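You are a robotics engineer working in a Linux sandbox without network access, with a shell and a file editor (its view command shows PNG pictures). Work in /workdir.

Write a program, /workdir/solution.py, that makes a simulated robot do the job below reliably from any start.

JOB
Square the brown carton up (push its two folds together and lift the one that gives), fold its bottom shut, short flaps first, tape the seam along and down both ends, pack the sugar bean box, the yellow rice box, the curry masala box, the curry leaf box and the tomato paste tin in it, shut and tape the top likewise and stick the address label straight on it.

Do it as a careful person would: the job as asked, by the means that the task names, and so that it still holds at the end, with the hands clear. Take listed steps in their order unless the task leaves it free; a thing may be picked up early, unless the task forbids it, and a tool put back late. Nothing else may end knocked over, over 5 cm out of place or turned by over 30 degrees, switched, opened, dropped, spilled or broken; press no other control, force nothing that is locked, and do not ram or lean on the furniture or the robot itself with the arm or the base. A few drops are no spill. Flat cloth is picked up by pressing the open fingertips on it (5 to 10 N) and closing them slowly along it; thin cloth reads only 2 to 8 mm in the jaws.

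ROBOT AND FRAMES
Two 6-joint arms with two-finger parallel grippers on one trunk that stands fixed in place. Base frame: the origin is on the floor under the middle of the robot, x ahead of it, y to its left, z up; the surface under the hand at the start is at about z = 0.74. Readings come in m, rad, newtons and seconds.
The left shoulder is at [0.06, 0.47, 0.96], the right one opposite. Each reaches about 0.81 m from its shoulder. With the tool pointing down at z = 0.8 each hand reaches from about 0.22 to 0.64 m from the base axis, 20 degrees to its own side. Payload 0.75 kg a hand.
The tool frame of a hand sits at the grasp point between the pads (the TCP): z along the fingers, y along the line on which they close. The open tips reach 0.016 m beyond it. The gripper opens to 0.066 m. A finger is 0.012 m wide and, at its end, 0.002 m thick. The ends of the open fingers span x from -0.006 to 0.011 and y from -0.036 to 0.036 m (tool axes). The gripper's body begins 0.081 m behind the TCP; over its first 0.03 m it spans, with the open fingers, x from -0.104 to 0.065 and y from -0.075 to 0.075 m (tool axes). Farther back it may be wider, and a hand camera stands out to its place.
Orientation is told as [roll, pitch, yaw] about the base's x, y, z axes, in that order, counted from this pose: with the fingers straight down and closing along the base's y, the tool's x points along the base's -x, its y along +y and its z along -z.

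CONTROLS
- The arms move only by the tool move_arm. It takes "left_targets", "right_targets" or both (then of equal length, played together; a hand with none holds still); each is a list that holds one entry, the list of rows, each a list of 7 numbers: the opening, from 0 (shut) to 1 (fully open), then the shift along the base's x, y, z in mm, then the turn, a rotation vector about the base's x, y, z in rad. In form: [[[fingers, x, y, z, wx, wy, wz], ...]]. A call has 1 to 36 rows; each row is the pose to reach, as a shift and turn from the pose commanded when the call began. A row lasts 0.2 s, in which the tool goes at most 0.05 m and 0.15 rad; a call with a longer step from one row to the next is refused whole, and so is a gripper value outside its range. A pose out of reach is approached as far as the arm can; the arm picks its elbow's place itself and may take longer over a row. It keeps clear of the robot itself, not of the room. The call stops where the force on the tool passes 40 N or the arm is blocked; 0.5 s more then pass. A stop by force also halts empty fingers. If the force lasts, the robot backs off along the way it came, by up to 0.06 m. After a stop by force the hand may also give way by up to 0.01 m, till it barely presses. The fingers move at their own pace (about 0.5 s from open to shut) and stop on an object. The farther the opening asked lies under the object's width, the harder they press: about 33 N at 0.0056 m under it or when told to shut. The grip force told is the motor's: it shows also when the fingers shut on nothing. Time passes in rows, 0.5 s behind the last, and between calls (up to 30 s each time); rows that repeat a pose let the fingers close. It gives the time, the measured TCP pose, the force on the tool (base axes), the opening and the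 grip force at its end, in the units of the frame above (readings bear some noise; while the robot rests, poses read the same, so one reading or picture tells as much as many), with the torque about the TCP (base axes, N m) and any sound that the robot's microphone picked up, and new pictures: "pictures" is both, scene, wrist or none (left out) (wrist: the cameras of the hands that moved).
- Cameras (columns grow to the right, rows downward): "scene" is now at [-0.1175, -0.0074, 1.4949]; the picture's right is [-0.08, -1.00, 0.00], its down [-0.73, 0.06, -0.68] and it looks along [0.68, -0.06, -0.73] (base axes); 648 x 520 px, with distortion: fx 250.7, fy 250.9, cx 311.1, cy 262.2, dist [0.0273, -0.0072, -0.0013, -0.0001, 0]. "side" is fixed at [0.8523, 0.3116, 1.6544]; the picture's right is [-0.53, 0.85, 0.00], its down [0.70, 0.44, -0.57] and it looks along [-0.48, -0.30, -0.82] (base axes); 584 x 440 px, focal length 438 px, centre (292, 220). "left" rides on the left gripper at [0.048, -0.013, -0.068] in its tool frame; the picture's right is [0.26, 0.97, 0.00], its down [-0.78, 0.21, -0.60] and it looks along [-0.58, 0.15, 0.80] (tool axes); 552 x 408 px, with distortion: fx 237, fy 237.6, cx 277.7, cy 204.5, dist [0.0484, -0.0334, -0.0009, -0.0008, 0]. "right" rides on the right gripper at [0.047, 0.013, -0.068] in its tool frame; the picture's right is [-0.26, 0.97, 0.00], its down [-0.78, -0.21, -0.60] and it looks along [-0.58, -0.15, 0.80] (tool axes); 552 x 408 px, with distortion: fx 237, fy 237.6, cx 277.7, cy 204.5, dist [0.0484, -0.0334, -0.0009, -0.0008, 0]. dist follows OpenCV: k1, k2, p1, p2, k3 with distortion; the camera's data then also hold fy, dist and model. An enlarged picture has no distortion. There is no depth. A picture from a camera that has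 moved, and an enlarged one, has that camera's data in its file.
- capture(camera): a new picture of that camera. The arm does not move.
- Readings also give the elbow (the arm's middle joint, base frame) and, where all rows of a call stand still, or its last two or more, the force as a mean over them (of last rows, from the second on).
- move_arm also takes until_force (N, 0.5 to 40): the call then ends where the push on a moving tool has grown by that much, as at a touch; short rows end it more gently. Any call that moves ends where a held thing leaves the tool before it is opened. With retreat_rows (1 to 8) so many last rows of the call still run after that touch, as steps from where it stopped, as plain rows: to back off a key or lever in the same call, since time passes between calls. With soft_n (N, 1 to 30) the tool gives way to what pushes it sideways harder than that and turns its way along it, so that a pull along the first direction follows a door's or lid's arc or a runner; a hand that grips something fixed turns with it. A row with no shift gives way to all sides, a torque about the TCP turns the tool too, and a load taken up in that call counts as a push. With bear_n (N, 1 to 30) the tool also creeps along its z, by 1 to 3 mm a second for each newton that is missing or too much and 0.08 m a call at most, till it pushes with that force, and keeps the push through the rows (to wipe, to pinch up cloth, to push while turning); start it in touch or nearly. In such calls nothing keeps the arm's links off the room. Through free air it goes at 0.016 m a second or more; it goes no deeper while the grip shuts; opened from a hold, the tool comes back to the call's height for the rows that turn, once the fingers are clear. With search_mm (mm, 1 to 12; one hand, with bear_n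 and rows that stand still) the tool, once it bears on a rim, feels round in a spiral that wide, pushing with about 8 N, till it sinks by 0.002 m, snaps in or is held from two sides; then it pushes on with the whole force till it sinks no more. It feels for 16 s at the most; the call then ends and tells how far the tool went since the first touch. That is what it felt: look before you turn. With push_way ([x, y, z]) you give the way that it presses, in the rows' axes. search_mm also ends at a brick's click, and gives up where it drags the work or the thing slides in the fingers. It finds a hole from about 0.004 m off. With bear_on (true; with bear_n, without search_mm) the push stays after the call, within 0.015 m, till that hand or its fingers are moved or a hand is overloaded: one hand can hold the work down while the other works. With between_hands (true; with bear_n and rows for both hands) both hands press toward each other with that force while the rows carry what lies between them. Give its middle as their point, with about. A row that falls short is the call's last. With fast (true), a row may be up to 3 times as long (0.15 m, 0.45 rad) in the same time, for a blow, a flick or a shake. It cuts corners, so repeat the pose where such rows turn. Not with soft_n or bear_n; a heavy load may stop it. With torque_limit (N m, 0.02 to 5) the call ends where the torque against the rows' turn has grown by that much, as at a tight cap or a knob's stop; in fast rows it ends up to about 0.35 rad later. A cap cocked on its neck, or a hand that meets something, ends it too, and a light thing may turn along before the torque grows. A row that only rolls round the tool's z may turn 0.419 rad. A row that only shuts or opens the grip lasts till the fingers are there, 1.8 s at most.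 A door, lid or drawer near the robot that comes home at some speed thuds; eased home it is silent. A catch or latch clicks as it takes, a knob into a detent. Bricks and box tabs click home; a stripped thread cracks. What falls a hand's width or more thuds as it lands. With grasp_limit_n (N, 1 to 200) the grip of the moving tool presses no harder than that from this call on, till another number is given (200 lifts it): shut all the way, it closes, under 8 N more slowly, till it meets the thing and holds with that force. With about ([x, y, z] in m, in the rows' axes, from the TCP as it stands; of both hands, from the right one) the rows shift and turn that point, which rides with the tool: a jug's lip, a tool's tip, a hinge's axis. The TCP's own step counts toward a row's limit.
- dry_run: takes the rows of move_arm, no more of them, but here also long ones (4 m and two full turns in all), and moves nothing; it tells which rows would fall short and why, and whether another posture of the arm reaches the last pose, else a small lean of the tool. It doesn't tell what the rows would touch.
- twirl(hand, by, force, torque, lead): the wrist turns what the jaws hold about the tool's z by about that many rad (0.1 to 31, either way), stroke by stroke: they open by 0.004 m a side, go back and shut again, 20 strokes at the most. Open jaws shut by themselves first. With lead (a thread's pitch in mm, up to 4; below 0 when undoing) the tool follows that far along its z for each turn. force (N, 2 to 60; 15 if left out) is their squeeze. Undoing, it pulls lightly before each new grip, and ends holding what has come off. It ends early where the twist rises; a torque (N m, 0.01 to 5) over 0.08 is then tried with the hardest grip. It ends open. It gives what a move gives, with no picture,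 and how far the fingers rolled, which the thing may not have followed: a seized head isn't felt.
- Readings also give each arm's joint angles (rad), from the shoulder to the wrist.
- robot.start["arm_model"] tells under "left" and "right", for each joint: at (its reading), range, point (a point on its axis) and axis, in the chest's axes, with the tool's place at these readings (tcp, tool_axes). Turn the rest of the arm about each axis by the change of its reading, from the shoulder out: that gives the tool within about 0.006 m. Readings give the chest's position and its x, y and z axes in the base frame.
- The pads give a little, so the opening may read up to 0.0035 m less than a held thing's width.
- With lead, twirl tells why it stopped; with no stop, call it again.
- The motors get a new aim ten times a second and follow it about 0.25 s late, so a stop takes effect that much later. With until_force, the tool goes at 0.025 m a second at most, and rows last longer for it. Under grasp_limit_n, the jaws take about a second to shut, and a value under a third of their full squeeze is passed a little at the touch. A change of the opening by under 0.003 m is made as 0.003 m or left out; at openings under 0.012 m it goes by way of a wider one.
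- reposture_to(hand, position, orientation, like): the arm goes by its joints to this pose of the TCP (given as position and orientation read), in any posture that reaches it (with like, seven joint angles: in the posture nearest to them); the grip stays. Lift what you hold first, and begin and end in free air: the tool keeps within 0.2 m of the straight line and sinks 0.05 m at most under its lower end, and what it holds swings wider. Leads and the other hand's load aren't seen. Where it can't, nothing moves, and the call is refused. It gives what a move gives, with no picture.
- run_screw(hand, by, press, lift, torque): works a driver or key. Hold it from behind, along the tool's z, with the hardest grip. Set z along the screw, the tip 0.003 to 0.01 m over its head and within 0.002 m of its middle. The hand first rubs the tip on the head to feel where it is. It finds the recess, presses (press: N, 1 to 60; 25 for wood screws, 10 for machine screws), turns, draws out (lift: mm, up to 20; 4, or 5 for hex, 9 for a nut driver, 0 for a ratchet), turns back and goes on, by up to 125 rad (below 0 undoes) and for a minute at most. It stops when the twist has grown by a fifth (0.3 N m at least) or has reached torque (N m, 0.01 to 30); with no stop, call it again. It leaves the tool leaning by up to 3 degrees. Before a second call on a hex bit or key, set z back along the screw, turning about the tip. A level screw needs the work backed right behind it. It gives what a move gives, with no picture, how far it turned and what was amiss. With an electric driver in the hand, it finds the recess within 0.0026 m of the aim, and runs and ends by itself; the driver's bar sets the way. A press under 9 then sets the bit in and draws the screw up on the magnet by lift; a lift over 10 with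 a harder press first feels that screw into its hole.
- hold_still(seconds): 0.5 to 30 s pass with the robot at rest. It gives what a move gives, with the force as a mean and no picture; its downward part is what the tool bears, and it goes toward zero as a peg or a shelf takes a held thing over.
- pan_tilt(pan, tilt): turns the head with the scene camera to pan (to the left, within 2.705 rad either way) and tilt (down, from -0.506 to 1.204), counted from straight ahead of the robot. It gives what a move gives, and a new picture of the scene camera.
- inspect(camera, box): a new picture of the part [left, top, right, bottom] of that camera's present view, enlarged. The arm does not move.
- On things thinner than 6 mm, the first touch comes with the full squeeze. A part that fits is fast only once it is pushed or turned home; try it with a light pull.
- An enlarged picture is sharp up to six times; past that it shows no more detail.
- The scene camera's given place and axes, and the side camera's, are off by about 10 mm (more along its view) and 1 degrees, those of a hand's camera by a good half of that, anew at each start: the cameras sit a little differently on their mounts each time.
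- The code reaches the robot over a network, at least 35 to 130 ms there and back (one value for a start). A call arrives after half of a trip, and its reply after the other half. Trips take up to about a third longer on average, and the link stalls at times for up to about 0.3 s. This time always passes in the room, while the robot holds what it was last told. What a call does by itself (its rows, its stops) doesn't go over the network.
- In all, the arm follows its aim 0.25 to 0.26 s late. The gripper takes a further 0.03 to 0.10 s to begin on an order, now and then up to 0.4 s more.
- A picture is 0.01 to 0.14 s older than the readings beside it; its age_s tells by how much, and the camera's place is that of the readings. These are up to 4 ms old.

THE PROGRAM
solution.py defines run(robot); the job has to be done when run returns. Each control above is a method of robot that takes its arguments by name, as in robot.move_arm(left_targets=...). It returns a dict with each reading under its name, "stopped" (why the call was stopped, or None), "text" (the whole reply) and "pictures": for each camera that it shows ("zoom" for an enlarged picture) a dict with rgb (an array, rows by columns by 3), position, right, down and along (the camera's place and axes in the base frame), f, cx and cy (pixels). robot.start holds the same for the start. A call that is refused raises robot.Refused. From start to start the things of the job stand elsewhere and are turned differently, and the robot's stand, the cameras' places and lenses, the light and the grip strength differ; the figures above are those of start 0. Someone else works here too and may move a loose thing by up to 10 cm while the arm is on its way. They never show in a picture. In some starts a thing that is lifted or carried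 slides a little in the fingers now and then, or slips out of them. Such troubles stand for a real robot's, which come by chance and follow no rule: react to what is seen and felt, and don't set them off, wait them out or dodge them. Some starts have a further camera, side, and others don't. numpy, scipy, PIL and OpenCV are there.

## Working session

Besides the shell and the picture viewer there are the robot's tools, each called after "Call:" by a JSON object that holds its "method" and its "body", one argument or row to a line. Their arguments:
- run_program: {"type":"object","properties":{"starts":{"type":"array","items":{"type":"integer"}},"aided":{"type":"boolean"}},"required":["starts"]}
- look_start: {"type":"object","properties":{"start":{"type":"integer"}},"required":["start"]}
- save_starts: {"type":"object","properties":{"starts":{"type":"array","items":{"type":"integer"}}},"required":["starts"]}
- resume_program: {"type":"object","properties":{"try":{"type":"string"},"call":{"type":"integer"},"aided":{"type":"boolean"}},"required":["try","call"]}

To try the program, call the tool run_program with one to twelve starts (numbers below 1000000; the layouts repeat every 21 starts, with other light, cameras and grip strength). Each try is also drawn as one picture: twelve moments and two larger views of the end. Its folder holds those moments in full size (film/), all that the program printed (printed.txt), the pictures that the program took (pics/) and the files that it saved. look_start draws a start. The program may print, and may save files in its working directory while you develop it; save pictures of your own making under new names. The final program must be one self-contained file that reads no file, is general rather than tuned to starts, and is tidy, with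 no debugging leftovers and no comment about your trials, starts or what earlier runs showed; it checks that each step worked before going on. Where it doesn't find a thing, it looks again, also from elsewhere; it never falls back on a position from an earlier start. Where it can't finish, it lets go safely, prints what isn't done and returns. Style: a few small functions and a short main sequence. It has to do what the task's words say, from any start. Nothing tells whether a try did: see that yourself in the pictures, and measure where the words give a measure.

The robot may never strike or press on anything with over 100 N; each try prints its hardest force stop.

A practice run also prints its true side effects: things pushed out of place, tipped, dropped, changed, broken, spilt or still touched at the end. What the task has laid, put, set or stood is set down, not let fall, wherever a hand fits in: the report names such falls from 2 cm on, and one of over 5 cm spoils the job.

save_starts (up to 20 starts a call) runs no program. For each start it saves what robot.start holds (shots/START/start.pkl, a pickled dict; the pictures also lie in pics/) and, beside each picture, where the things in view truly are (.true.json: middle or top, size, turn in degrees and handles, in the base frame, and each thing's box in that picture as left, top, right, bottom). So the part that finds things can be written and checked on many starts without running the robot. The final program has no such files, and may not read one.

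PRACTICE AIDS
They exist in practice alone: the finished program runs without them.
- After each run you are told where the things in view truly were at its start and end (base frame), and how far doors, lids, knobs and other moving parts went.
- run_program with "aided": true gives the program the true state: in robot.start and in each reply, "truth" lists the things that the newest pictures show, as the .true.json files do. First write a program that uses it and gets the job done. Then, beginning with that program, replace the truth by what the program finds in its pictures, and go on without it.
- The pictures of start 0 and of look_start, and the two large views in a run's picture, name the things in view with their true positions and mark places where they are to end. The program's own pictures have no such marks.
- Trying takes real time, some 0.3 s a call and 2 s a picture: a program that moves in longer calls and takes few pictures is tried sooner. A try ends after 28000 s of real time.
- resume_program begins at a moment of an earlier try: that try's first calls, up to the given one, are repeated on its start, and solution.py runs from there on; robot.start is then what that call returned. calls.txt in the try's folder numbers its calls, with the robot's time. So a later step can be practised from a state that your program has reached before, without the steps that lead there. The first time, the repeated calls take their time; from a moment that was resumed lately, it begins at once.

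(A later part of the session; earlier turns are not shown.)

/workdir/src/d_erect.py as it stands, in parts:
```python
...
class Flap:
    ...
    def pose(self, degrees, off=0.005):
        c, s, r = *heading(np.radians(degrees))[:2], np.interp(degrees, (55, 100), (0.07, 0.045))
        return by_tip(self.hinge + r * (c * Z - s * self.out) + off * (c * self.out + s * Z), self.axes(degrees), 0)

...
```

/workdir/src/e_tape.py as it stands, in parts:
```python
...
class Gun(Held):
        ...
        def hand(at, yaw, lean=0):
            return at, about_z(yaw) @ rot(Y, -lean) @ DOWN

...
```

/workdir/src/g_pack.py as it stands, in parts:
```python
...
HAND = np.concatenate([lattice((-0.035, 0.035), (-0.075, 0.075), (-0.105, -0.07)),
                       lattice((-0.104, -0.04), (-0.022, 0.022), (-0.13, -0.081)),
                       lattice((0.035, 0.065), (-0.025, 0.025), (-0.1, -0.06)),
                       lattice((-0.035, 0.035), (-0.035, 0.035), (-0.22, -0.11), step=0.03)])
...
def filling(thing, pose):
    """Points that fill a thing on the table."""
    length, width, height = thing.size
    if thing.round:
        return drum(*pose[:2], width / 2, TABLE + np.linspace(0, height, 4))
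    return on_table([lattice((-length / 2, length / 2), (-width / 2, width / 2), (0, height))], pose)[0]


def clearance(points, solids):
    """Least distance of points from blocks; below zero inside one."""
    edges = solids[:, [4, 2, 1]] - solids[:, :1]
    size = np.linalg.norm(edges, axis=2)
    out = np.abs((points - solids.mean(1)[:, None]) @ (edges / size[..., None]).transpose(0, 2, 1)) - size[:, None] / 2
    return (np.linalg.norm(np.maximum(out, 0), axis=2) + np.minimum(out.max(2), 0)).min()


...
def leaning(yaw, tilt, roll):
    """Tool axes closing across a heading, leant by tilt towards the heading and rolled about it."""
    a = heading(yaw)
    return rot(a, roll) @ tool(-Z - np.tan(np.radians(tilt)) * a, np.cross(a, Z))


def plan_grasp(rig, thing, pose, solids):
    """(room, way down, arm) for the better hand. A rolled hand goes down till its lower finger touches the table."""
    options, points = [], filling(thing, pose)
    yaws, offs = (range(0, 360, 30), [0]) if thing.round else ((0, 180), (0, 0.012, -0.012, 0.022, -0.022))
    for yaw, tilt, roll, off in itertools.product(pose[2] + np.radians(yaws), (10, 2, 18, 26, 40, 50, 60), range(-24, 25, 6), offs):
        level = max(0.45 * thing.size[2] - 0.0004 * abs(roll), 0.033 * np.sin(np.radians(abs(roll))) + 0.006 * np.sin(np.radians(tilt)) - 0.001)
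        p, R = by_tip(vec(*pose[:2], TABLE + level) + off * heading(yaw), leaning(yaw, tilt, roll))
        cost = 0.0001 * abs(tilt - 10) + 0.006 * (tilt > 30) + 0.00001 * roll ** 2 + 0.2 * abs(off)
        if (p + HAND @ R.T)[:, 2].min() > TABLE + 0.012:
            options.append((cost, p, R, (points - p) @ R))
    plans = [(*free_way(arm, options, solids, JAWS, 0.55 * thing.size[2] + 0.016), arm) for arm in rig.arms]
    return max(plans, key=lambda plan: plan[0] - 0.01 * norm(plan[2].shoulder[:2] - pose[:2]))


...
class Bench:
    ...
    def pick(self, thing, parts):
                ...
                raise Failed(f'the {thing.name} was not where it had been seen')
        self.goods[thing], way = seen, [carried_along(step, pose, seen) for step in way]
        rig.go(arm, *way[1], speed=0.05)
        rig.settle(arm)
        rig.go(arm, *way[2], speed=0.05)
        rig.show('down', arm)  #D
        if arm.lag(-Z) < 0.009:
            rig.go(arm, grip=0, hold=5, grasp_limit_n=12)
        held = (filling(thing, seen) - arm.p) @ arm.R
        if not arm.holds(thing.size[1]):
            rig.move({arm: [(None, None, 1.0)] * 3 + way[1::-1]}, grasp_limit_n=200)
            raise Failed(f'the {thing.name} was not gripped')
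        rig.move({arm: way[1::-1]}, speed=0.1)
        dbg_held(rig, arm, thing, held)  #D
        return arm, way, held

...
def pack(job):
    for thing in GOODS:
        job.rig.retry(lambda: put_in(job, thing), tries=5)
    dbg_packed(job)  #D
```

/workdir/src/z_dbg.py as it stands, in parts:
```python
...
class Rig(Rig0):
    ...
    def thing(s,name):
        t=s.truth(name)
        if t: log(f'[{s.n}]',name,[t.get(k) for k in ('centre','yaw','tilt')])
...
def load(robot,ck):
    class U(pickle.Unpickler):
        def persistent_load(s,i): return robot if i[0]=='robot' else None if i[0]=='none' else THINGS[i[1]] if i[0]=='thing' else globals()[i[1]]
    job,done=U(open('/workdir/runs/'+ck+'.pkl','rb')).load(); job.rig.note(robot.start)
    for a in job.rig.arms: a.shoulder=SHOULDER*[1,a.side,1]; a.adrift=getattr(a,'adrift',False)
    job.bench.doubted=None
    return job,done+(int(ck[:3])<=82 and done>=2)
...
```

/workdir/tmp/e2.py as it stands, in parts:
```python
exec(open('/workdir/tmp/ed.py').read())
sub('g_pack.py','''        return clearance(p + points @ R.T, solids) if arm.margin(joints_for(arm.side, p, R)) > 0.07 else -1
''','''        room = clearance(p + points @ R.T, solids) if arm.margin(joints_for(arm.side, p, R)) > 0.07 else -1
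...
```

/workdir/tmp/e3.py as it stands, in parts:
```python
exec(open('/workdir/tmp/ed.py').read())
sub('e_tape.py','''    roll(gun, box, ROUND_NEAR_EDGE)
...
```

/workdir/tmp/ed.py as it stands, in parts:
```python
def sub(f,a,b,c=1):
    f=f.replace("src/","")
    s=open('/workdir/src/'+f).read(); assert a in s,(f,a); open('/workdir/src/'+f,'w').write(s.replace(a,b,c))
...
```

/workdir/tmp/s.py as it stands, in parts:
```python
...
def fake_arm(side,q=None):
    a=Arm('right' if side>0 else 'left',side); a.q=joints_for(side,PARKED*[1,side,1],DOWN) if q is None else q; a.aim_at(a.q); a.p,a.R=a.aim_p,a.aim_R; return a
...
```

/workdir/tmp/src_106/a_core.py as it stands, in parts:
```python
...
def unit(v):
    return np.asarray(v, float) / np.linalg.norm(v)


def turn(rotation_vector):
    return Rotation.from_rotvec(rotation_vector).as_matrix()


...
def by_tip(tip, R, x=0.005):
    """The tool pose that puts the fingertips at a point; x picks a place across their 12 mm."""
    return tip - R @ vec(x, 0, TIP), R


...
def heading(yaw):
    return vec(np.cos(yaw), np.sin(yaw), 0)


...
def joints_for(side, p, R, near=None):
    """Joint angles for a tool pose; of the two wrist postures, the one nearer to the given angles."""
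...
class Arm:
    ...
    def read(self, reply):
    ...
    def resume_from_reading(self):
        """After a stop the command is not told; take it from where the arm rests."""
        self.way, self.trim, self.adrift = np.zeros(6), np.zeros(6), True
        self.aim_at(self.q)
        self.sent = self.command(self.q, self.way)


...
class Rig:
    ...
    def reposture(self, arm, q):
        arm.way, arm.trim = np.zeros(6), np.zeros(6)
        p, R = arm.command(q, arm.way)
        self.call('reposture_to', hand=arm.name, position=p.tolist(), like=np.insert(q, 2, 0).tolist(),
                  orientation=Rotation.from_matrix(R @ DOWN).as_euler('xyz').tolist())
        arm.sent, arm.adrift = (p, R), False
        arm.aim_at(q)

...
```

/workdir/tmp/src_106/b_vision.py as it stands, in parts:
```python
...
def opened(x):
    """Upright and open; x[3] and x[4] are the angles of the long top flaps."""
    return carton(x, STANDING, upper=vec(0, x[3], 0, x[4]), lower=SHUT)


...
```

```bash
cd /workdir; ls runs/115_start128/pics; python3 mont.py 115_start128 'pics/*.png' 3 600
```

```text
397_left.json
397_left.png
398_zoom.json
398_zoom.png
399_zoom.json
399_zoom.png
/workdir/runs/115_start128 3
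```

View /workdir/tmp/m.png

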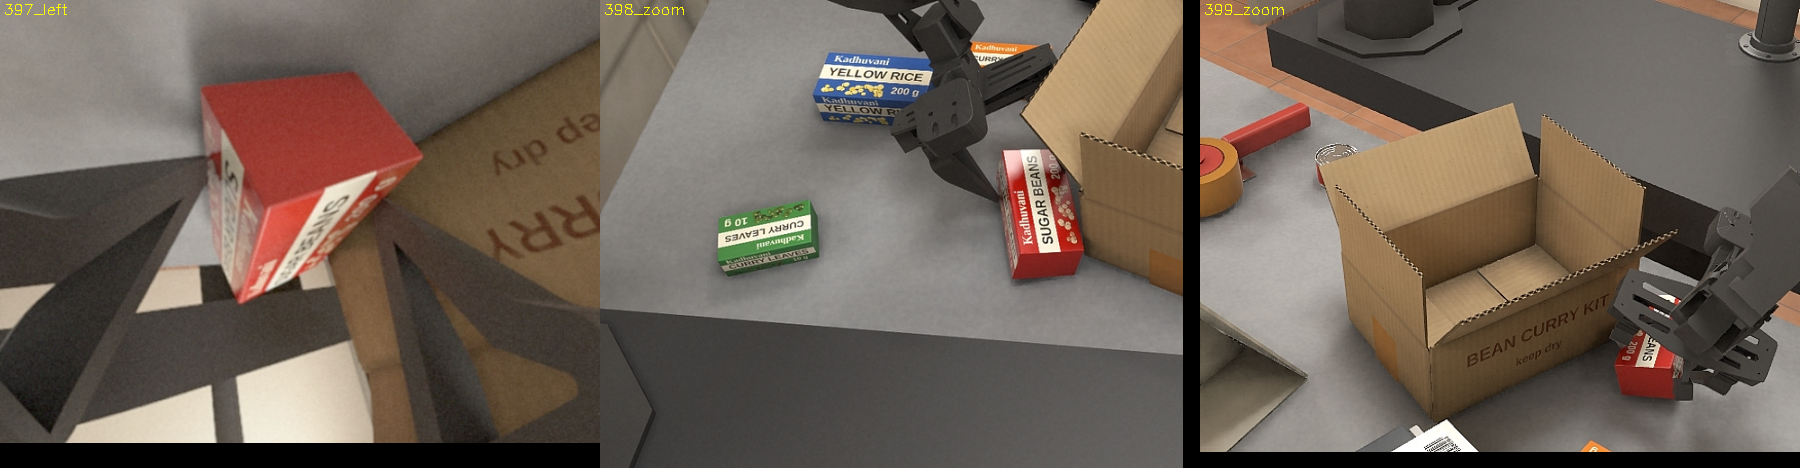

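```bash
cd /workdir; cat src/z_dbg.py | head -120; cat b.sh; grep -n "^SUGAR\|^RICE\|^MASALA\|^LEAF\|^TIN\|^GOODS\|^JAWS\|^TIP" src/*.py; cat tmp/map.py; cat tmp/s.py
```

```text
# ---- development helpers
import pickle, os, traceback, time
np.set_printoptions(precision=4, suppress=True, linewidth=200)
_log=open('log.txt','w',buffering=1); DBG={}; CUR=[None]
def log(*a): print(*a,file=_log)
Rig0=Rig
class Rig(Rig0):
    n=0; t=0
    def note(s,r):
        s.last=r; s.t=r.get('t',s.t); CUR[0]=s
        if r.get('stopped'): log(f'[{s.n}]  STOP',r['stopped'][:130])
        extra=[l for l in r['text'].split('\n') if not l.startswith(('left_','right_','t:','chest','head','left joints','right joints','stop')) and 'times; it' not in l and l and l!='taken' and not re.fullmatch(r'heard: rip(, rip)*',l)]
        if extra and s.n: log(f'[{s.n}]  text:',str(extra).replace('out of reach, approached as far as the arm can','')[:200])
        return Rig0.note(s,r)
    def call(s,name,**kw):
        s.n+=1
        try: return Rig0.call(s,name,**kw)
        except s.robot.Refused as e: s.n-=1; log(f'[{s.n}] REFUSED',name,str(e)[:150]); raise
    def trouble(s,e): log(f'[{s.n}] TROUBLE',str(e)[:110],*[f'{t.name}:{t.lineno}' for t in traceback.extract_tb(e.__traceback__)[1:] if t.name not in('<lambda>','retry','move','play','go')]); s.show(); s.call('capture',camera='scene'); s.ang()
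    def show(s,tag='',*hs):
        for h in hs or s.arms:
            log(f'[{s.n}] {tag} {h.name[0]} p{np.round(h.p,3)} dp{np.round((h.p-h.aim_p)*1000).astype(int)} dR{np.round(np.degrees(rotvec(h.R@h.aim_R.T)),1)} f{np.round(h.force).astype(int)} w{h.width} q{np.round(h.q,1)}')
    def snap(s,cam='scene'):
        if SNAP or cam is None: return s.call('capture',camera='scene')
    def ang(s,tag=''):
        sh=lambda n:''.join(w[0] if w!='back' else 'k' for w in n.split()[2:])
        if s.last.get('truth'): log(f'[{s.n}]',tag,' '.join(sorted(f"{sh(t['name'])}={t['now']:.0f}" for t in s.last.get('truth',[]) if 'now' in t)),*[(t['centre'],t['yaw'],t['tilt']) for t in s.last.get('truth',[]) if t['name']=='brown carton'])
    def truth(s,name): return next((t for t in s.last.get('truth') or [] if name in t['name']),None)
    def thing(s,name):
        t=s.truth(name)
        if t: log(f'[{s.n}]',name,[t.get(k) for k in ('centre','yaw','tilt')])
    def keep(s,view,tag,**kw):
        d={k:v for k,v in view.__dict__.items() if k not in('hue','saturation','value','robot')}; d['rgb']=np.uint8(d['rgb'].round())
        pickle.dump(dict(view=d,white=JOB[0].eyes.white,truth=s.last.get('truth'),**kw),open(f'v{s.n:03d}_{tag}.pkl','wb'))
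JOB=[None]; THINGS={t.name:t for t in (*GOODS,HANDLE,LABEL)}
def save(job,done):
    class P(pickle.Pickler):
        def persistent_id(s,o):
            if o is job.rig.robot: return ('robot',)
            if o is job.rig.last or isinstance(o,np.ndarray) and o.size>1e5: return ('none',)
            if isinstance(o,Thing): return ('thing',o.name)
            if isinstance(o,type) and globals().get(o.__name__) is o: return ('cls',o.__name__)
    with open(f'ck{job.rig.n}.pkl','wb') as f: P(f).dump((job,done))
    log('checkpoint',job.rig.n,STEPS[done][0],round(job.rig.t),f'cpu {time.process_time():.0f}')
def load(robot,ck):
    class U(pickle.Unpickler):
        def persistent_load(s,i): return robot if i[0]=='robot' else None if i[0]=='none' else THINGS[i[1]] if i[0]=='thing' else globals()[i[1]]
    job,done=U(open('/workdir/runs/'+ck+'.pkl','rb')).load(); job.rig.note(robot.start)
    for a in job.rig.arms: a.shoulder=SHOULDER*[1,a.side,1]; a.adrift=getattr(a,'adrift',False)
    job.bench.doubted=None
    return job,done+(int(ck[:3])<=82 and done>=2)
def draw(v,name,parts=None,mask=None):
    im=np.clip(v.rgb*1.2,0,255).astype(np.uint8)[...,::-1].copy()
    if mask is not None: cv2.drawContours(im,cv2.findContours(np.uint8(mask),cv2.RETR_LIST,cv2.CHAIN_APPROX_NONE)[0],-1,(0,255,0),1)
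    if parts is not None:
        for p in v.project(outline(v,parts)[0]@np.concatenate(parts)): cv2.circle(im,tuple(int(a) for a in p),1,(255,0,255),-1)
    cv2.imwrite(f'{name}{CUR[0].n:03d}.png',im)
def unfold(v,box,W=.0005):
    a=np.arange(-.09,.09,W); ims=[]
    for kind,r in (('top',np.arange(-.122,.122,W)),('near',np.arange(0,-.1,-W))):
        A,B=np.meshgrid(a,r)
        P=box.top-A[...,None]*box.w+(B[...,None]*box.m+.0025*Z if kind=='top' else (B[...,None]+.0025)*Z+.122*box.m)
        im=np.clip(sample(v.rgb,v.project(P))*1.5,0,255).astype(np.uint8)[...,::-1].copy()
        for k in range(0,len(r),int(round(.01/W))): im[k,:8]=255
        im[0]=(0,255,0); ims.append(im)
    return np.vstack(ims)
def dbg_fit(view,shape,x,score,start):
    draw(view,'fit',shape(x)); CUR[0].keep(view,'box',x=x,shape=shape.__name__); log('see',shape.__name__,x[:2].round(4),np.degrees(x[2:]).round(1),round(score,2),start if any(start) else '')
def dbg_gun(g,view,parts,held,x,support):
    draw(view,'gun',parts); a=g.arm; g.rig.keep(view,'gun',p=a.p,R=a.R,origin=g.origin,axes=g.axes); log('gun',(x[:3]*1000).round(1),np.degrees(x[3:]).round(1),round(support,2))
def dbg_roll(gun,box,pt):
    B=np.array([box.m,box.w,Z]); r=gun.arm; rig=gun.rig; rips='r'*' '.join(re.findall('heard.*',rig.last['text'])).count('rip'); more=[np.degrees(B@rotvec(r.R@r.aim_R.T)).round(1)]
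    if SNAP>1:
        rig.snap(); l=rig.left; more+=[*[(t['centre'],t['yaw'],t['tilt']) for t in rig.last.get('truth',[]) if t['name']=='brown carton'],'L',((l.p-l.aim_p)*1000).round(1),l.force]
    log(' ',rig.n,tuple(round(float(a),3) for a in pt),(B@(r.p+r.R@(gun.origin+gun.axes@ROLLER)-box.at(pt[0]-.122,0,pt[1]+.0025))*1000).round(),(B@r.force).round(),rips,*more)
def dbg_tape(job,shape):
    box=Box(job.carton,RIMS[shape]); v=job.eyes.scene(box.top,.2); job.rig.keep(v,'tape',x=job.carton,rim=RIMS[shape]); cv2.imwrite(f'tape{job.rig.n:03d}.png',unfold(v,box))
def dbg_wall(v,box,end):
    A,B=np.meshgrid(np.arange(-.09,.09,.001),np.arange(.02,-.11,-.001)); P=box.top-end*A[...,None]*box.w+np.minimum(B,0)[...,None]*Z+end*(.122-np.maximum(B,0))[...,None]*box.m
    im=sample(v.rgb,v.project(P)); im=np.clip(im*130/np.median(im[30:100]),0,255).astype(np.uint8)[...,::-1].copy(); im[20::10,:6]=255; im[20,::3]=(0,255,0); cv2.imwrite(f'wall{CUR[0].n:03d}{"nf"[end<0]}.png',im)
def dbg_held(rig,arm,thing,held=None):
    if held is not None: DBG['held']=held.mean(0)
    if SNAP and rig.robot.start.get('truth'):
        v=JOB[0].eyes.hand(arm); rig.keep(v,'held',name=thing.name,p=arm.p,R=arm.R,held=DBG['held']); t=rig.truth(thing.name)
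        if t: log('   in hand',(((vec(*t['centre'])-arm.p)@arm.R-DBG['held'])*1000).round(),t['yaw'],t['tilt'],arm.width)
def dbg_packed(job):
    rig=job.rig; rig.call('capture',camera='scene'); box=Box(job.carton,FLOOR)
    log(*[(t['name'][:12],((vec(*t['centre'])-box.top)@np.c_[box.m,box.w,Z]).round(3),t['yaw'],t['tilt']) for t in rig.last.get('truth') or [] if t['name'] in [g.name for g in GOODS]])
def dbg_label(job,box,pose):
    log('label at',None if pose is None else (((vec(*pose[:2],0)-box.top)@np.c_[box.m,box.w]).round(4),round(np.degrees(wrap(pose[2]-box.pose[2],np.pi)),1)),round(getattr(LABEL,'dbg',0),2)); job.rig.thing('label'); dbg_tape(job,closing)
def go(robot,ck=None,until=99):
    if isinstance(ck,dict): ck=min(ck,key=lambda k:abs(ck[k]-robot.start['t']))
    job,done=load(robot,ck) if ck else (Job(robot),-1); JOB[0]=job
    for k,(name,step,tries) in enumerate(STEPS):
        if done<k<=until:
            try: job.rig.retry(lambda:step(job),tries=tries)
            except Failed as e:
                log('FAILED',name,e); print('FAILED',name,e); return job
            save(job,k)
    log('DONE'); return job
def dbg_still(job,shape):
    box=Box(job.carton,RIMS[shape]); v=job.eyes.scene(box.top,.3); g=np.r_[job.carton[:3],1.57,1.57]
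    x,s=fit([v],[card_mask(v)],shape,g,vec(.02,.02,.1,.01,.01)); job.rig.keep(v,'still',x=g,shape=shape.__name__); draw(v,'still',shape(x)); log('still',((x-g)[:3]*[1000,1000,57.3]).round(1),round(s,2)); job.rig.ang()
#!/bin/bash
# b.sh [ck|None] [until] [snap]   dev build
cd /workdir; ck=${1:-None}; [[ $ck != None && $ck != {* ]] && ck="'$ck'"
(cat src/[a-z]_*.py; printf "SNAP=${3:-1}\ndef run(robot): go(robot,$ck,${2:-99})\n") > solution.py && python3 -m py_compile solution.py
src/a_core.py:14:TIP, JAWS = 0.0165, 0.066
src/b_vision.py:332:SUGAR = Thing('sugar bean box', (0.11, 0.056, 0.042), RED)
src/b_vision.py:333:RICE = Thing('yellow rice box', (0.11, 0.056, 0.042), (220, 28, 0.2))
src/b_vision.py:334:MASALA = Thing('curry masala box', (0.085, 0.05, 0.03), (24, 11, 0.62))
src/b_vision.py:335:LEAF = Thing('curry leaf box', (0.08, 0.046, 0.028), (110, 38, 0.22))
src/b_vision.py:336:TIN = Thing('tomato paste tin', (0.054, 0.054, 0.038), RED, bridge=0.012)
src/b_vision.py:337:GOODS = (SUGAR, RICE, MASALA, LEAF, TIN)
exec(open('/workdir/tmp/s.py').read())
import time,types
from multiprocessing import Pool
rig=types.SimpleNamespace(arms=(fake_arm(-1),fake_arm(1)))
parts=opened(np.r_[0.387,-0.03,np.radians(158),-.58,-.58]); solids=np.array([*parts,STAND])
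def f(a):
    x,y,yaw=a; pose=vec(x,y,np.radians(yaw))
    if clearance(filling(MASALA,pose),solids)<0.004: return None
    return plan_grasp(rig,MASALA,pose,solids)[0]
xs=np.arange(.5,.73,.04); ys=np.arange(.16,-.13,-.04); yaws=(0,45,90,135)
if __name__=='__main__':
    A=list(itertools.product(xs[::-1],ys,yaws)); t=time.time(); R=dict(zip(A,Pool(2).map(f,A)))
    print('     '+' '.join(f'{y:^12.2f}' for y in ys))
    for x in xs[::-1]: print(f'{x:.2f} '+'|'.join(''.join('  .' if R[x,y,w] is None else f'{max(-9,1000*R[x,y,w]):3.0f}' for w in yaws) for y in ys))
    r=plan_grasp(rig,MASALA,vec(.58,.041,1.625),solids); print(time.time()-t,r[0],r[1][2][0],r[1][2][1][:,2])
# offline prelude for the src build
import json,sys,glob,pickle,os
src=''.join(open(f).read() for f in sorted(glob.glob('/workdir/src/[a-y]_*.py')))
exec('\n'.join(l for l in src.split('\n') if not l.endswith('#D')))
np.set_printoptions(precision=3,suppress=True,linewidth=200)
def loadv(f,cam=None):
    d=pickle.load(open(f,'rb')); v=View.__new__(View); v.__dict__.update(d['view']); v.rgb=np.float32(v.rgb)
    cam=cam or 'scene'; d['v']=v.balance(d['white'][cam]); return d
def picview(f):
    c=json.load(open(f[:-4]+'.json')); c=c.get('camera',c) if isinstance(c.get('camera'),dict) else c
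    return View(dict(c,rgb=cv2.imread(f)[...,::-1]))
def bgr(v,g=1.2): return np.clip(v.rgb*g,0,255).astype(np.uint8)[...,::-1].copy()
def dots(im,v,parts,col=(255,0,255)):
    for p in v.project(outline(v,parts)[0]@np.concatenate(parts)): cv2.circle(im,tuple(int(a) for a in p),1,col,-1)
    return im
def tile(ims,cols,W=420,names=None):
    H=int(W*.8); out=[]
    for i,im in enumerate(ims):
        k=min(W/im.shape[1],H/im.shape[0]); im=cv2.resize(im,None,fx=k,fy=k,interpolation=cv2.INTER_AREA); c=np.zeros((H,W,3),np.uint8); c[:im.shape[0],:im.shape[1]]=im[:H,:W]
        if names: cv2.putText(c,str(names[i]),(3,14),0,.45,(0,255,255),1)
        out.append(c)
    while len(out)%cols: out.append(out[0]*0)
    cv2.imwrite('/workdir/tmp/m.png',np.vstack([np.hstack(out[i:i+cols]) for i in range(0,len(out),cols)]))
def truth(n):
    T={t['name']:t for f in glob.glob(f'/workdir/shots/{n}/pics/*.true.json') for t in json.load(open(f))['things']}
    t=T['brown carton back wall']; a=unit(t['axis']); yaw=np.arctan2(a[0],-a[1]); yaw=wrap(yaw+np.pi/2,np.pi)-np.pi/2; u=heading(yaw)
    T['flat']=np.r_[vec(*t['centre'][:2])-.085*u[:2],yaw]
    return T
def fake_arm(side,q=None):
    a=Arm('right' if side>0 else 'left',side); a.q=joints_for(side,PARKED*[1,side,1],DOWN) if q is None else q; a.aim_at(a.q); a.p,a.R=a.aim_p,a.aim_R; return a
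def fake_gun():
    g=Gun.__new__(Gun); g.arm=fake_arm(1); g.axes=tool(rot(Y,-44)@-Z,-Y).T; g.origin=g.axes@vec(-.04,0,.006); g.origin,g.axes=rot(Y,-5)@g.origin,rot(Y,-5)@g.axes; return g
```

```bash
cd /workdir; cat src/a_core.py
```

```text
"""Erect a carton, tape its bottom, pack it, tape its top and label it."""
import contextlib
import copy
import itertools
import re

import cv2
import numpy as np
from scipy.spatial.transform import Rotation

X, Y, Z = np.eye(3)
TABLE = 0.74
DOWN = np.diag([-1.0, 1.0, -1.0])
TIP, JAWS = 0.0165, 0.066
ROW_TIME = 0.2
SHOULDER, PARKED = np.array([[0.06, -0.47, 0.96], [0.33, -0.42, 1.05]])
NO_LOAD = (0.0, np.zeros(3))
JOINT_LIMITS = np.array([[-1.2, 2.0], [-1.81, 1.22], [0.04, 3.10], [-3.05, 3.05], [-1.83, 2.19], [-3.05, 3.05]])
JOINT_STIFFNESS = np.array([250.0, 270.0, 250.0, 80.0, 120.0, 60.0])


class Failed(Exception):
    """A step of the job could not be done."""


# ---------------------------------------------------------------- geometry

def vec(*values):
    return np.array(values, float)


def norm(v):
    return float(np.linalg.norm(v))


def unit(v):
    return np.asarray(v, float) / np.linalg.norm(v)


def turn(rotation_vector):
    return Rotation.from_rotvec(rotation_vector).as_matrix()


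def rot(axis, degrees):
    return turn(unit(axis) * np.radians(degrees))


def rotvec(R):
    return Rotation.from_matrix(R).as_rotvec()


def tool(along, closing):
    """Tool axes with the fingers pointing along one direction and closing along another."""
    z = unit(along)
    y = unit(closing - np.dot(closing, z) * z)
    return np.column_stack([np.cross(y, z), y, z])


def facing(along, closing, side=Z):
    """Of the two tool postures for these directions, the one with the hand's wide side (its -x) towards the given side."""
    return min((tool(along, s * closing) for s in (1, -1)), key=lambda R: R[:, 0] @ side)


def by_tip(tip, R, x=0.005):
    """The tool pose that puts the fingertips at a point; x picks a place across their 12 mm."""
    return tip - R @ vec(x, 0, TIP), R


def between(a, b, share):
    return a[0] + share * (b[0] - a[0]), turn(share * rotvec(b[1] @ a[1].T)) @ a[1]


def apart(a, b, metres, radians):
    """The distance of two poses, counted in steps of the given size."""
    return max(norm(b[0] - a[0]) / metres, norm(rotvec(b[1] @ a[1].T)) / radians)


def heading(yaw):
    return vec(np.cos(yaw), np.sin(yaw), 0)


def about_y(a):
    c, s = np.cos(a), np.sin(a)
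    return np.array([[c, 0, s], [0, 1, 0], [-s, 0, c]])


def about_z(a):
    c, s = np.cos(a), np.sin(a)
    return np.array([[c, -s, 0], [s, c, 0], [0, 0, 1]])


def wrap(a, period=2 * np.pi):
    return (a + period / 2) % period - period / 2


# ---------------------------------------------------------------- arms

def chain(side, q):
    """Tool position and axes, and the points and axes of the six joints (side: 1 right, -1 left)."""
    shoulder = SHOULDER * [1, side, 1]
    upper = about_z(side * q[0]) @ about_y(q[1])
    elbow = shoulder + upper @ vec(0.0595, 0, 0.3)
    fore = upper @ about_y(q[2])
    wrist = elbow + 0.3 * fore[:, 2]
    hand = fore @ about_z(side * q[3]) @ about_y(q[4])
    points = np.array([shoulder, shoulder, elbow, wrist, wrist, wrist])
    axes = np.array([side * Z, upper[:, 1], upper[:, 1], side * fore[:, 2], hand[:, 1], side * hand[:, 2]])
    return wrist + 0.1998 * hand[:, 2], hand @ about_z(side * q[5]), points, axes


def joints_for(side, p, R, near=None):
    """Joint angles for a tool pose; of the two wrist postures, the one nearer to the given angles."""
    d = p - 0.1998 * R[:, 2] - SHOULDER * [1, side, 1]
    upper, offset = np.hypot(0.0595, 0.3), np.arctan2(0.0595, 0.3)
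    waist = np.arctan2(d[1], d[0])
    bend = np.arccos(np.clip((d @ d - upper ** 2 - 0.09) / (0.6 * upper), -1, 1))
    lean = np.arctan2(np.hypot(d[0], d[1]), d[2]) - np.arctan2(0.3 * np.sin(bend), upper + 0.3 * np.cos(bend))
    M = (about_z(waist) @ about_y(lean + bend)).T @ R
    options = [vec(side * waist, lean - offset, bend + offset, side * np.arctan2(f * M[1, 2], f * M[0, 2]),
                   f * np.arccos(np.clip(M[2, 2], -1, 1)), side * np.arctan2(f * M[2, 1], -f * M[2, 0]))
               for f in (1, -1)]
    if near is None:
        return options[0]
    return min((near + wrap(q - near) for q in options), key=lambda q: norm(q - near))


class Arm:
    """One arm, with a model of how far its soft joints trail their command."""

    def __init__(self, name, side):
        self.name, self.side, self.shoulder = name, side, SHOULDER * [1, side, 1]
        self.grip = 1.0
        self.offset = np.zeros(6)
        self.way = np.zeros(6)
        self.trim = np.zeros(6)
        self.load = NO_LOAD
        self.friction = vec(0.003, 0.018, 0.0075, 0.002, 0.003, 0.003)
        self.sag = vec(0, 0.0031, 0.0012, 0.012, 0.006, 0)
        self.doubt = [np.diag([(0.4 * f) ** 2, (0.3 * s) ** 2]) for f, s in zip(self.friction, self.sag)]

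    def read(self, reply):
        n = self.name
        self.read_p = vec(*reply[n + '_position'])
        self.read_R = Rotation.from_euler('xyz', reply[n + '_orientation']).as_matrix() @ DOWN
        coarse = np.delete(vec(*reply[n + '_joint angles']), 2)
        fine = joints_for(self.side, self.read_p, self.read_R, coarse)
        self.q = (fine if np.abs(fine - coarse).max() < 0.008 else coarse) + self.offset
        self.p, self.R = chain(self.side, self.q)[:2]
        self.force = vec(*reply[n + '_contact_force'])
        self.width = reply[n + '_gripper_width']

    def rezero(self, offset):
        change, self.offset = offset - self.offset, offset
        self.q = self.q + change
        self.p, self.R = chain(self.side, self.q)[:2]
        self.aim_at(self.aim_q + change)

    def outward(self, at):
        """The level direction from the shoulder to a point."""
        return unit((at - self.shoulder) * [1, 1, 0])

    def within(self, at, radius):
        """A point, drawn in level to so far from the shoulder if it lies farther."""
        return at - max((at - self.shoulder) @ self.outward(at) - radius, 0) * self.outward(at)

    def margin(self, q):
        """How far (rad) a posture is from joint limits and from a stretched elbow."""
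        q = q - self.offset
        return min((q - JOINT_LIMITS[:, 0]).min(), (JOINT_LIMITS[:, 1] - q).min(), q[2] - 0.35)

    def follow(self, poses, q):
        """Joint angles along straight lines through the poses from posture q, and the margin of that way."""
        way, worst = [], self.margin(q)
        for pose in poses:
            start = chain(self.side, q)[:2]
            count = int(apart(start, pose, 0.03, 0.12)) + 1
            for t in np.arange(1, count + 1) / count:
                last, q = q, joints_for(self.side, *between(start, pose, t), q)
                worst = min(worst, self.margin(q), max(0.6 - np.abs(q - last).max(), 0.03))
            way.append(q)
        return way, worst

    def posture(self, poses, allowed=lambda q: True):
        """The wrist posture at the first pose from which all the poses are best reached, and its margin."""
        q = joints_for(self.side, *poses[0])
        options = [q, wrap(q * [1, 1, 1, 1, -1, 1] + [0, 0, 0, np.pi, 0, np.pi])]
        margins = [self.follow(poses, q)[1] if allowed(q) else -1 for q in options]
        best = int(np.argmax([min(m, 0.3) - 0.01 * np.abs(q[[3, 5]]).sum() for m, q in zip(margins, options)]))
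        return options[best], margins[best]

    def terms(self, q, way):
        """Per joint: friction term, own weight's torque, and the give under what the hand carries."""
        p, R, points, axes = chain(self.side, q)

        def torque(weight, at):
            return np.einsum('ij,ij->i', axes, np.cross(at - points, weight * Z))

        own = (torque(3.9, points[2]) * [1, 1, 0, 0, 0, 0]
               + torque(9.8, (points[2] + points[3]) / 2) * [1, 1, 1, 0, 0, 0] + torque(8.8, p - 0.12 * R[:, 2]))
        carried = torque(self.load[0], p + R @ self.load[1])
        drag = way * vec(1, 0.62 + 0.06 * abs(own[1] + carried[1]), 1, 1, 1, 1)
        return drag, own, carried / JOINT_STIFFNESS

    def lead(self, q, way):
        """How far the command has to lie beyond the joint angles wanted."""
        drag, own, give = self.terms(q, way)
        return self.friction * drag + self.sag * own + give

    def command(self, q, way):
        return chain(self.side, q - self.offset + self.lead(q, way) + self.trim)[:2]

    def observed_lead(self):
        return joints_for(self.side, *self.sent, self.q) + self.offset - self.q

    def learn(self, moved):
        """Refine the joint model after a move through free air; after a stop, refine the guess of the command instead."""
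        if self.adrift:
            self.sent = self.command(self.q, self.way)
            return
        miss = self.observed_lead() - self.lead(self.q, self.way)
        drag, own, _ = self.terms(self.q, self.way)
        for i in np.flatnonzero(moved & (np.abs(miss) < 0.025)):
            h = vec(drag[i], own[i])
            gain = self.doubt[i] @ h / (h @ self.doubt[i] @ h + 0.003 ** 2)
            self.friction[i] += gain[0] * miss[i]
            self.sag[i] += gain[1] * miss[i]
            self.doubt[i] = self.doubt[i] - np.outer(gain, h @ self.doubt[i])

    def aim_at(self, q):
        self.aim_q = q
        self.aim_p, self.aim_R = chain(self.side, q)[:2]

    def lag(self, way):
        """How far the arm is held back in a direction; it presses with about 1.2 N for each millimetre."""
        return (self.aim_p - self.p) @ way

    def holds(self, thickness):
        return self.grip == 0 and abs(self.width - thickness) < min(0.6 * thickness, 0.008)

    def resume_from_reading(self):
        """After a stop the command is not told; take it from where the arm rests."""
        self.way, self.trim, self.adrift = np.zeros(6), np.zeros(6), True
        self.aim_at(self.q)
        self.sent = self.command(self.q, self.way)


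def lay_rows(paths, speed, spin):
    """Cut each arm's waypoints (position, axes, grip; None keeps a value) into rows of joint angles and grip."""
    now = {a: (a.aim_p, a.aim_R, a.grip, a.aim_q) for a in paths}
    rows = {a: [] for a in paths}
    for k in range(max(map(len, paths.values()))):
        goal, count = {}, 1.0
        for a, path in paths.items():
            given = tuple(path[min(k, len(path) - 1)]) + (None, None)
            goal[a] = tuple(old if new is None else new for new, old in zip(given[:3], now[a]))
            count = max(count, apart(now[a], goal[a], speed * ROW_TIME, spin * ROW_TIME))
        count = int(np.ceil(count - 1e-6))
        for a in paths:
            q = now[a][3]
            for t in np.arange(1, count + 1) / count:
                q = joints_for(a.side, *between(now[a], goal[a], t), q)
                rows[a].append((q, goal[a][2]))
            now[a] = (*goal[a], q)
    return rows


def next_call(rows):
    """The commands of one call, in steps that the robot accepts: (poses, their row, how many rows are done by then)."""
    now, steps = {a: a.sent for a in rows[0]}, []
    for k, row in enumerate(rows):
        goal = {a: a.command(q, way) for a, (q, _, way) in row.items()}
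        count = int(max(apart(now[a], goal[a], 0.049, 0.148) for a in row)) + 1
        steps += [({a: between(now[a], goal[a], n / count) for a in row}, row, k + n // count) for n in range(1, count + 1)]
        now = goal
    return steps[:int(np.ceil(len(steps) / np.ceil(len(steps) / 36)))]


class Rig:
    """The robot: both arms and the cameras."""

    def __init__(self, robot):
        self.robot = robot
        self.left, self.right = Arm('left', -1), Arm('right', 1)
        self.arms = (self.left, self.right)
        self.sounds = ''
        self.note(robot.start)
        for arm in self.arms:
            arm.resume_from_reading()

    def note(self, reply):
        if 'left_position' in reply:
            for arm in self.arms:
                arm.read(reply)
        self.sounds += ' '.join(re.findall(r'heard: .*', reply['text']))
        return reply

    def call(self, name, **arguments):
        return self.note(getattr(self.robot, name)(**arguments))

    def assume(self, arm, q):
        """Go to a posture through free air, by an absolute pose, so that the command is known exactly."""
        try:
            self.reposture(arm, q)
        except self.robot.Refused:
            raised = joints_for(arm.side, PARKED * [1, arm.side, 1], DOWN)[:3]
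            for goal in (np.r_[raised, arm.aim_q[3:]], np.r_[raised, q[3:]], q):
                self.sweep(arm, goal)

    def reposture(self, arm, q):
        arm.way, arm.trim = np.zeros(6), np.zeros(6)
        p, R = arm.command(q, arm.way)
        self.call('reposture_to', hand=arm.name, position=p.tolist(), like=np.insert(q, 2, 0).tolist(),
                  orientation=Rotation.from_matrix(R @ DOWN).as_euler('xyz').tolist())
        arm.sent, arm.adrift = (p, R), False
        arm.aim_at(q)

    def park(self, *arms):
        for arm in arms or self.arms:
            if not self.parked(arm):
                self.assume(arm, joints_for(arm.side, PARKED * [1, arm.side, 1], DOWN))

    def parked(self, arm):
        return apart((arm.aim_p, arm.aim_R), (PARKED * [1, arm.side, 1], DOWN), 0.001, 0.01) < 1

    def play(self, rows, **options):
        """Send each arm's rows of (joint angles, grip, friction way); go on after a row that falls a little short."""
        rows = [dict(zip(rows, row)) for row in zip(*rows.values())]
        while rows:
            steps = next_call(rows)
            targets = {a.name + '_targets': [[[float(row[a][1]), *(1000 * (poses[a][0] - a.sent[0])).tolist(),
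                                               *rotvec(poses[a][1] @ a.sent[1].T).tolist()] for poses, row, _ in steps]]
                       for a in rows[0]}
            reply = self.call('move_arm', **targets, **options)
            short = re.findall(r'(left|right) hand out of reach.*?row (\d+).*?short by ([\d.]+) m', reply['text'])
            poses, row, done = steps[min((int(n) for _, n, _ in short), default=len(steps)) - 1]
            for a, (q, a.grip, a.way) in row.items():
                a.sent = a.command(a.q, a.way) if any(name == a.name for name, _, _ in short) else poses[a]
                a.aim_at(joints_for(a.side, *chain(a.side, q)[:2], a.q))
            if reply['stopped'] or any(float(metres) > 0.035 for _, _, metres in short):
                for a in self.arms if reply['stopped'] else row:
                    a.adrift = True
                    if a in row or not self.parked(a):
                        a.resume_from_reading()
                raise Failed(reply['stopped'] or 'a pose was out of reach')
            rows = rows[max(done, 1) if short else done:]

    def move(self, paths, speed=0.2, spin=0.7, hold=0, free=False, **options):
        """Move the arms through their waypoints together; free says that they touch nothing at the end.

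        Where the joints' friction turns round, its slack is taken up first, lest the standing arm count as blocked."""
        rows, travel, slack = {}, {}, {}
        for arm, laid in lay_rows(paths, speed, spin).items():
            q0, way, run = arm.aim_q, arm.way, np.zeros(6)
            rows[arm] = []
            for q, grip in laid + laid[-1:] * hold:
                step = q - q0
                run = np.where(step * run < 0, step, run + step)
                q0, way = q, np.clip(way + step / 0.0015, -1, 1)
                rows[arm].append((q, grip, way))
            travel[arm] = np.abs(run) > 0.03
            if free:
                arm.trim = np.zeros(6)
            way = rows[arm][0][2]
            if norm(arm.command(arm.aim_q, way)[0] - arm.sent[0]) > 0.022:
                log(f'[{self.n}] slack', arm.name, round(norm(arm.command(arm.aim_q, way)[0] - arm.sent[0]), 3))  #D
                slack[arm] = [(arm.aim_q, arm.grip, (arm.way + way) / 2)]
        self.play(slack)
        self.play(rows, **options)
        if free:
            for arm in paths:
                arm.learn(travel[arm])

    def sweep(self, arm, q, arch=0.0):
        """Go straight by the joints, which may take the wrist through its stretched posture.

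        The shoulder lifts the tool where it would dip, and midway to so much above its lower end."""
        change, level = q - arm.aim_q, min(arm.aim_p[2], chain(arm.side, q)[0][2])
        way = [arm.aim_q]
        for t in np.linspace(0, 1, int(np.abs(change * [2, 2, 2, 1, 1, 1]).max() / 0.1) + 2)[1:]:
            way.append(arm.aim_q + t * change)
            p = chain(arm.side, way[-1])[0]
            way[-1][1] -= max(level + arch * np.sin(np.pi * t) - p[2], 0) / max(norm((p - arm.shoulder)[:2]), 0.2)
        arm.trim = np.zeros(6)
        self.play({arm: [(after, arm.grip, np.sign(after - before)) for before, after in zip(way, way[1:])]})
        arm.learn(np.zeros(6, bool))
        if norm(arm.q - q) > 0.6:
            raise Failed(f'the {arm.name} arm did not reach its posture')

    def go(self, arm, p=None, R=None, grip=None, **options):
        self.move({arm: [(p, R, grip)]}, **options)

    def shift(self, arm, d, **options):
        self.go(arm, arm.aim_p + d, **options)

    def glide(self, arm, p, R, like=None):
        """Through free air: straight where the wrist allows it, else by the joints."""
        (q,), margin = arm.follow([(p, R)], arm.aim_q)
        if margin > 0.05 and (like is None or norm(q - like) < 0.1):
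            self.go(arm, p, R, speed=0.25, free=True)
        else:
            self.assume(arm, arm.posture([(p, R)])[0] if like is None else like)

    def reach(self, arm, poses, grip=None, height=1.08):
        """Travel above everything to the first of the poses, in a posture that suits them all."""
        p, R = poses[0]
        wrist = vec(p[0], p[1], max(height, p[2])) - 0.2 * R[:, 2]
        above = arm.within(wrist, np.sqrt(0.59 ** 2 - (wrist - arm.shoulder)[2] ** 2)) + 0.2 * R[:, 2]
        q, margin = arm.posture(poses)
        if margin < 0:
            raise Failed(f'the {arm.name} hand cannot reach {np.round(p, 2)}')
        if arm.aim_p[2] < height - 0.01:
            self.glide(arm, vec(*arm.aim_p[:2], height), arm.aim_R)
        if grip is not None and grip != arm.grip:
            self.go(arm, grip=grip)
        high = joints_for(arm.side, above, R, q)
        self.glide(arm, above, R, high if arm.margin(high) > 0.05 else None)
        self.glide(arm, p, R, q)

    def settle(self, *arms, within=0.0015, tries=2):
        """In free air, take out what is left of the joints' lag."""
        for _ in range(tries):
            rows = {}
            for a in arms:
                if norm(a.aim_p - a.p) > within or norm(rotvec(a.aim_R @ a.R.T)) > 8 * within:
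                    error = a.aim_q - a.q
                    way = np.where(np.abs(error) > 0.0015, np.sign(error), a.way)
                    seen = a.observed_lead() - a.lead(a.q, a.way)
                    a.trim = np.where(way * a.way > 0, seen, 0.3 * seen).clip(-0.03, 0.03)
                    rows[a] = [(a.aim_q, a.grip, way)] * 2
            if rows:
                self.play(rows)

    def pinch(self, ways, thickness):
        """Bring the open fingers along their ways, shut them, and check that they hold something so thick."""
        self.move(ways, speed=0.06, free=True)
        self.settle(*ways)
        if any(norm(arm.aim_p - arm.p) > 0.012 for arm in ways):
            raise Failed('the fingers did not get to what they were to grip')
        self.move({arm: [(None, None, 0)] for arm in ways}, hold=4)
        self.show('pinch', *ways)  #D
        if not all(arm.holds(thickness) for arm in ways):
            raise Failed('the fingers missed what they were to grip')

    def withdraw(self, *arms):
        """Let go, draw the hands back and up, and park them."""
        arms = [arm for arm in arms or self.arms if not self.parked(arm)]
        for arm in arms:
            self.go(arm, grip=min(arm.width / JAWS + 0.3, 1), hold=2, grasp_limit_n=200)
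            arm.load = NO_LOAD
        for arm in arms:
            for way in (-0.05 * arm.aim_R[:, 2], 0.05 * Z, 0.05 * Z, 0.05 * Z):
                if arm.aim_p[2] < 1.07 and arm.follow([(arm.aim_p + way, arm.aim_R)], arm.aim_q)[1] > 0.03:
                    with contextlib.suppress(Failed):
                        self.shift(arm, way, speed=0.08)
        for arm in arms:
            self.park(arm)

    def retry(self, step, *arms, tries=3):
        """Do a step; if it fails, withdraw the arms and begin it anew."""
        for left in reversed(range(tries)):
            try:
                return step()
            except (Failed, self.robot.Refused) as trouble:
                self.trouble(trouble)  #D
                if not left:
                    raise Failed(trouble) from None
                self.withdraw(*arms)
```

```bash
cd /workdir; cp -r src tmp/src_112; cat > tmp/e1.py <<'E'
exec(open('/workdir/tmp/ed.py').read())
sub('g_pack.py','''def plan_grasp(rig, thing, pose, solids):
    """(room, way down, arm) for the better hand. A rolled hand goes down till its lower finger touches the table."""
''','''def in_jaws(points, p, R):
    """A thing's points in the tool's axes, once the jaws have centred it and rolled it flat against them."""
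    middle = points.mean(0)
    rolled = middle + (points - middle) @ turn(np.cross(unit(R[:, 1] * [1, 1, 0]), R[:, 1])).T
    held = (rolled + (TABLE - rolled[:, 2].min()) * Z - p) @ R
    return held - held[:, 1].mean() * Y


def plan_grasp(rig, thing, pose, solids):
    """(room, way down, arm) for the better hand.

    A rolled hand goes down till its lower finger touches the table, and so far aside that its upper finger clears the thing."""
''')
sub('g_pack.py','''        level = max(0.45 * thing.size[2] - 0.0004 * abs(roll), 0.033 * np.sin(np.radians(abs(roll))) + 0.006 * np.sin(np.radians(tilt)) - 0.001)
        p, R = by_tip(vec(*pose[:2], TABLE + level) + off * heading(yaw), leaning(yaw, tilt, roll))
        cost = 0.0001 * abs(tilt - 10) + 0.006 * (tilt > 30) + 0.00001 * roll ** 2 + 0.2 * abs(off)
        if (p + HAND @ R.T)[:, 2].min() > TABLE + 0.012:
            options.append((cost, p, R, (points - p) @ R))
''','''        R, (sine, cosine) = leaning(yaw, tilt, roll), heading(np.radians(90 - abs(roll)))[:2]
        level = max(0.45 * height - 0.0004 * abs(roll), JAWS / 2 * sine + 0.006 * np.sin(np.radians(tilt)) - 0.001)
        aside = max(width / 2 * cosine + (height - level) * sine + 0.0045 - JAWS / 2, 0) * np.sign(R[2, 1]) * R[:, 1] * [1, 1, 0]
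        p, R = by_tip(vec(*pose[:2], TABLE + level) + off * heading(yaw) + aside, R)
        cost = 0.0001 * abs(tilt - 10) + 0.006 * (tilt > 30) + 0.00001 * roll ** 2 + 0.2 * abs(off)
        if (p + HAND @ R.T)[:, 2].min() > TABLE + 0.012:
            options.append((cost, p, R, in_jaws(points, p, R)))
''')
sub('g_pack.py','''    options, points = [], filling(thing, pose)
''','''    options, points, (_, width, height) = [], filling(thing, pose), thing.size
''')
sub('g_pack.py','''        held = (filling(thing, seen) - arm.p) @ arm.R
''','''        held = in_jaws(filling(thing, seen), arm.p, arm.R)
''')
E
cat > tmp/map2.py <<'E'
exec(open('/workdir/tmp/s.py').read())
import time,types
from multiprocessing import Pool
rig=types.SimpleNamespace(arms=(fake_arm(-1),fake_arm(1)))
parts=opened(np.r_[0.391,-0.03,np.radians(159),-.58,-.58]); solids=np.array([*parts,STAND])
TH=globals()[sys.argv[1]]
def desc(r):
    R=r[1][2][1]; roll=np.degrees(np.arcsin(abs(R[2,1]))); return r[0],roll,np.degrees(np.arcsin(abs(R[2,0])/np.cos(np.radians(roll))))
def f(a):
    x,y,yaw=a; pose=vec(x,y,np.radians(yaw))
    if clearance(filling(TH,pose),solids)<0.008: return None
    return desc(plan_grasp(rig,TH,pose,solids))
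xs=np.arange(.29,.56,.05); ys=np.arange(.22,.07,-.03); yaws=(17,62,107,152)
if __name__=='__main__':
    t=time.time(); r=plan_grasp(rig,SUGAR,vec(.33,.143,np.radians(17)),solids); print(time.time()-t,desc(r),r[1][2][0])
    A=list(itertools.product(xs[::-1],ys,yaws)); t=time.time(); R=dict(zip(A,Pool(2).map(f,A)))
    print('     '+' '.join(f'{y:^24.2f}' for y in ys))
    for x in xs[::-1]: print(f'{x:.2f} '+'|'.join(''.join('     .' if R[x,y,w] is None else f'{max(-9,1000*R[x,y,w][0]):3.0f}/{R[x,y,w][1]:<2.0f}' for w in yaws) for y in ys))
E
nproc; time python3 tmp/map2.py SUGAR; python3 tmp/e1.py; python3 tmp/map2.py SUGAR
```

```text
2
0.9374010562896729 (0.01, np.float64(18.000000000000004), np.float64(26.0)) [0.352 0.155 0.768]
               0.22                     0.19                     0.16                     0.13                     0.10          
0.54  10/0  10/0  10/0  10/0 | 10/0  10/0  10/0  10/0 | 10/6  10/0  10/0  10/0 | 10/6  10/0  10/6  10/6 | 10/18 10/12 10/12 10/18
0.49  10/0  10/0  10/0  10/0 | 10/0  10/0  10/0  10/0 | 10/0  10/0  10/6  10/6 | 10/12 10/0  10/6   9/12| 10/18 10/0      . 10/24
0.44  10/0  10/0  10/0  10/0 | 10/0  10/0  10/0  10/0 | 10/6  10/0  10/0  10/12| 10/12  9/6  10/18 10/18|     .     .     .  1/24
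0.39  10/0  10/0  10/0  10/0 | 10/6  10/6  10/6  10/6 | 10/6   9/6  10/12 10/18|     .     .     .  7/24|     .     .     .     .
0.34  10/0  10/0  10/6  10/0 | 10/6   9/6  10/6  10/0 | 10/18  9/18  9/18  9/6 |     .     .     . 10/18|     .     .     .     .
0.29  10/0  10/0  10/0  10/0 | 10/6  10/0  10/6  10/6 | 10/18 10/0  10/6  10/12|  7/24     .     .     .|     .     .     .     .
0.7774322032928467 (np.float64(0.009797847043121534), np.float64(24.000000000000004), np.float64(26.000000000000004)) [0.344 0.147 0.771]
               0.22                     0.19                     0.16                     0.13                     0.10          
0.54  10/0  10/0  10/0  10/0 | 10/0  10/0  10/0  10/0 | 10/6  10/0  10/0  10/0 | 10/12 10/0  10/6  10/6 | 10/18  9/12 10/12  9/18
0.49  10/0  10/0  10/0  10/0 | 10/0  10/0  10/0  10/0 | 10/0  10/0  10/0  10/6 | 10/12 10/0  10/6  10/18| 10/18 10/0      .  8/24
0.44  10/0  10/0  10/0  10/0 | 10/0  10/0  10/0  10/0 | 10/6  10/0  10/0  10/12| 10/12  9/6  10/18 10/24|     .     .     . -9/0 
0.39  10/0  10/0  10/0  10/0 | 10/6  10/6  10/6  10/6 |  9/12  9/6  10/12  9/18|     .     .     .  2/24|     .     .     .     .
0.34  10/0  10/0  10/6  10/0 | 10/6  10/6  10/6  10/0 | 10/18 10/18 10/18  9/6 |     .     .     .  8/18|     .     .     .     .
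0.29  10/0  10/0  10/0  10/0 | 10/6  10/0  10/6  10/6 |  9/12 10/0  10/6  10/18|  4/24     .     .     .|     .     .     .     .
real	0m33.880s
user	1m2.489s
sys	0m0.162s
```

```bash
cd /workdir; grep -n "in_jaws" src/g_pack.py; cat > tmp/exp.py <<'E'
def run(robot):
    job,done=load(robot,'113_start128/ck316'); JOB[0]=job
    for a in job.rig.arms:
        a.resume_from_reading(); job.rig.reposture(a,joints_for(a.side, PARKED * [1, a.side, 1], DOWN))
    pack(job)
E
./x.sh tmp/exp.py; ls runs/113_start128/*.pkl | grep ck
```

```text
79:def in_jaws(points, p, R):
100:            options.append((cost, p, R, in_jaws(points, p, R)))
183:        held = in_jaws(filling(thing, seen), arm.p, arm.R)
runs/113_start128/ck113.pkl
runs/113_start128/ck132.pkl
runs/113_start128/ck151.pkl
runs/113_start128/ck165.pkl
runs/113_start128/ck263.pkl
runs/113_start128/ck275.pkl
runs/113_start128/ck294.pkl
runs/113_start128/ck316.pkl
runs/113_start128/ck416.pkl
runs/113_start128/ck449.pkl
runs/113_start128/ck527.pkl
runs/113_start128/ck561.pkl
runs/113_start128/ck57.pkl
runs/113_start128/ck574.pkl
```

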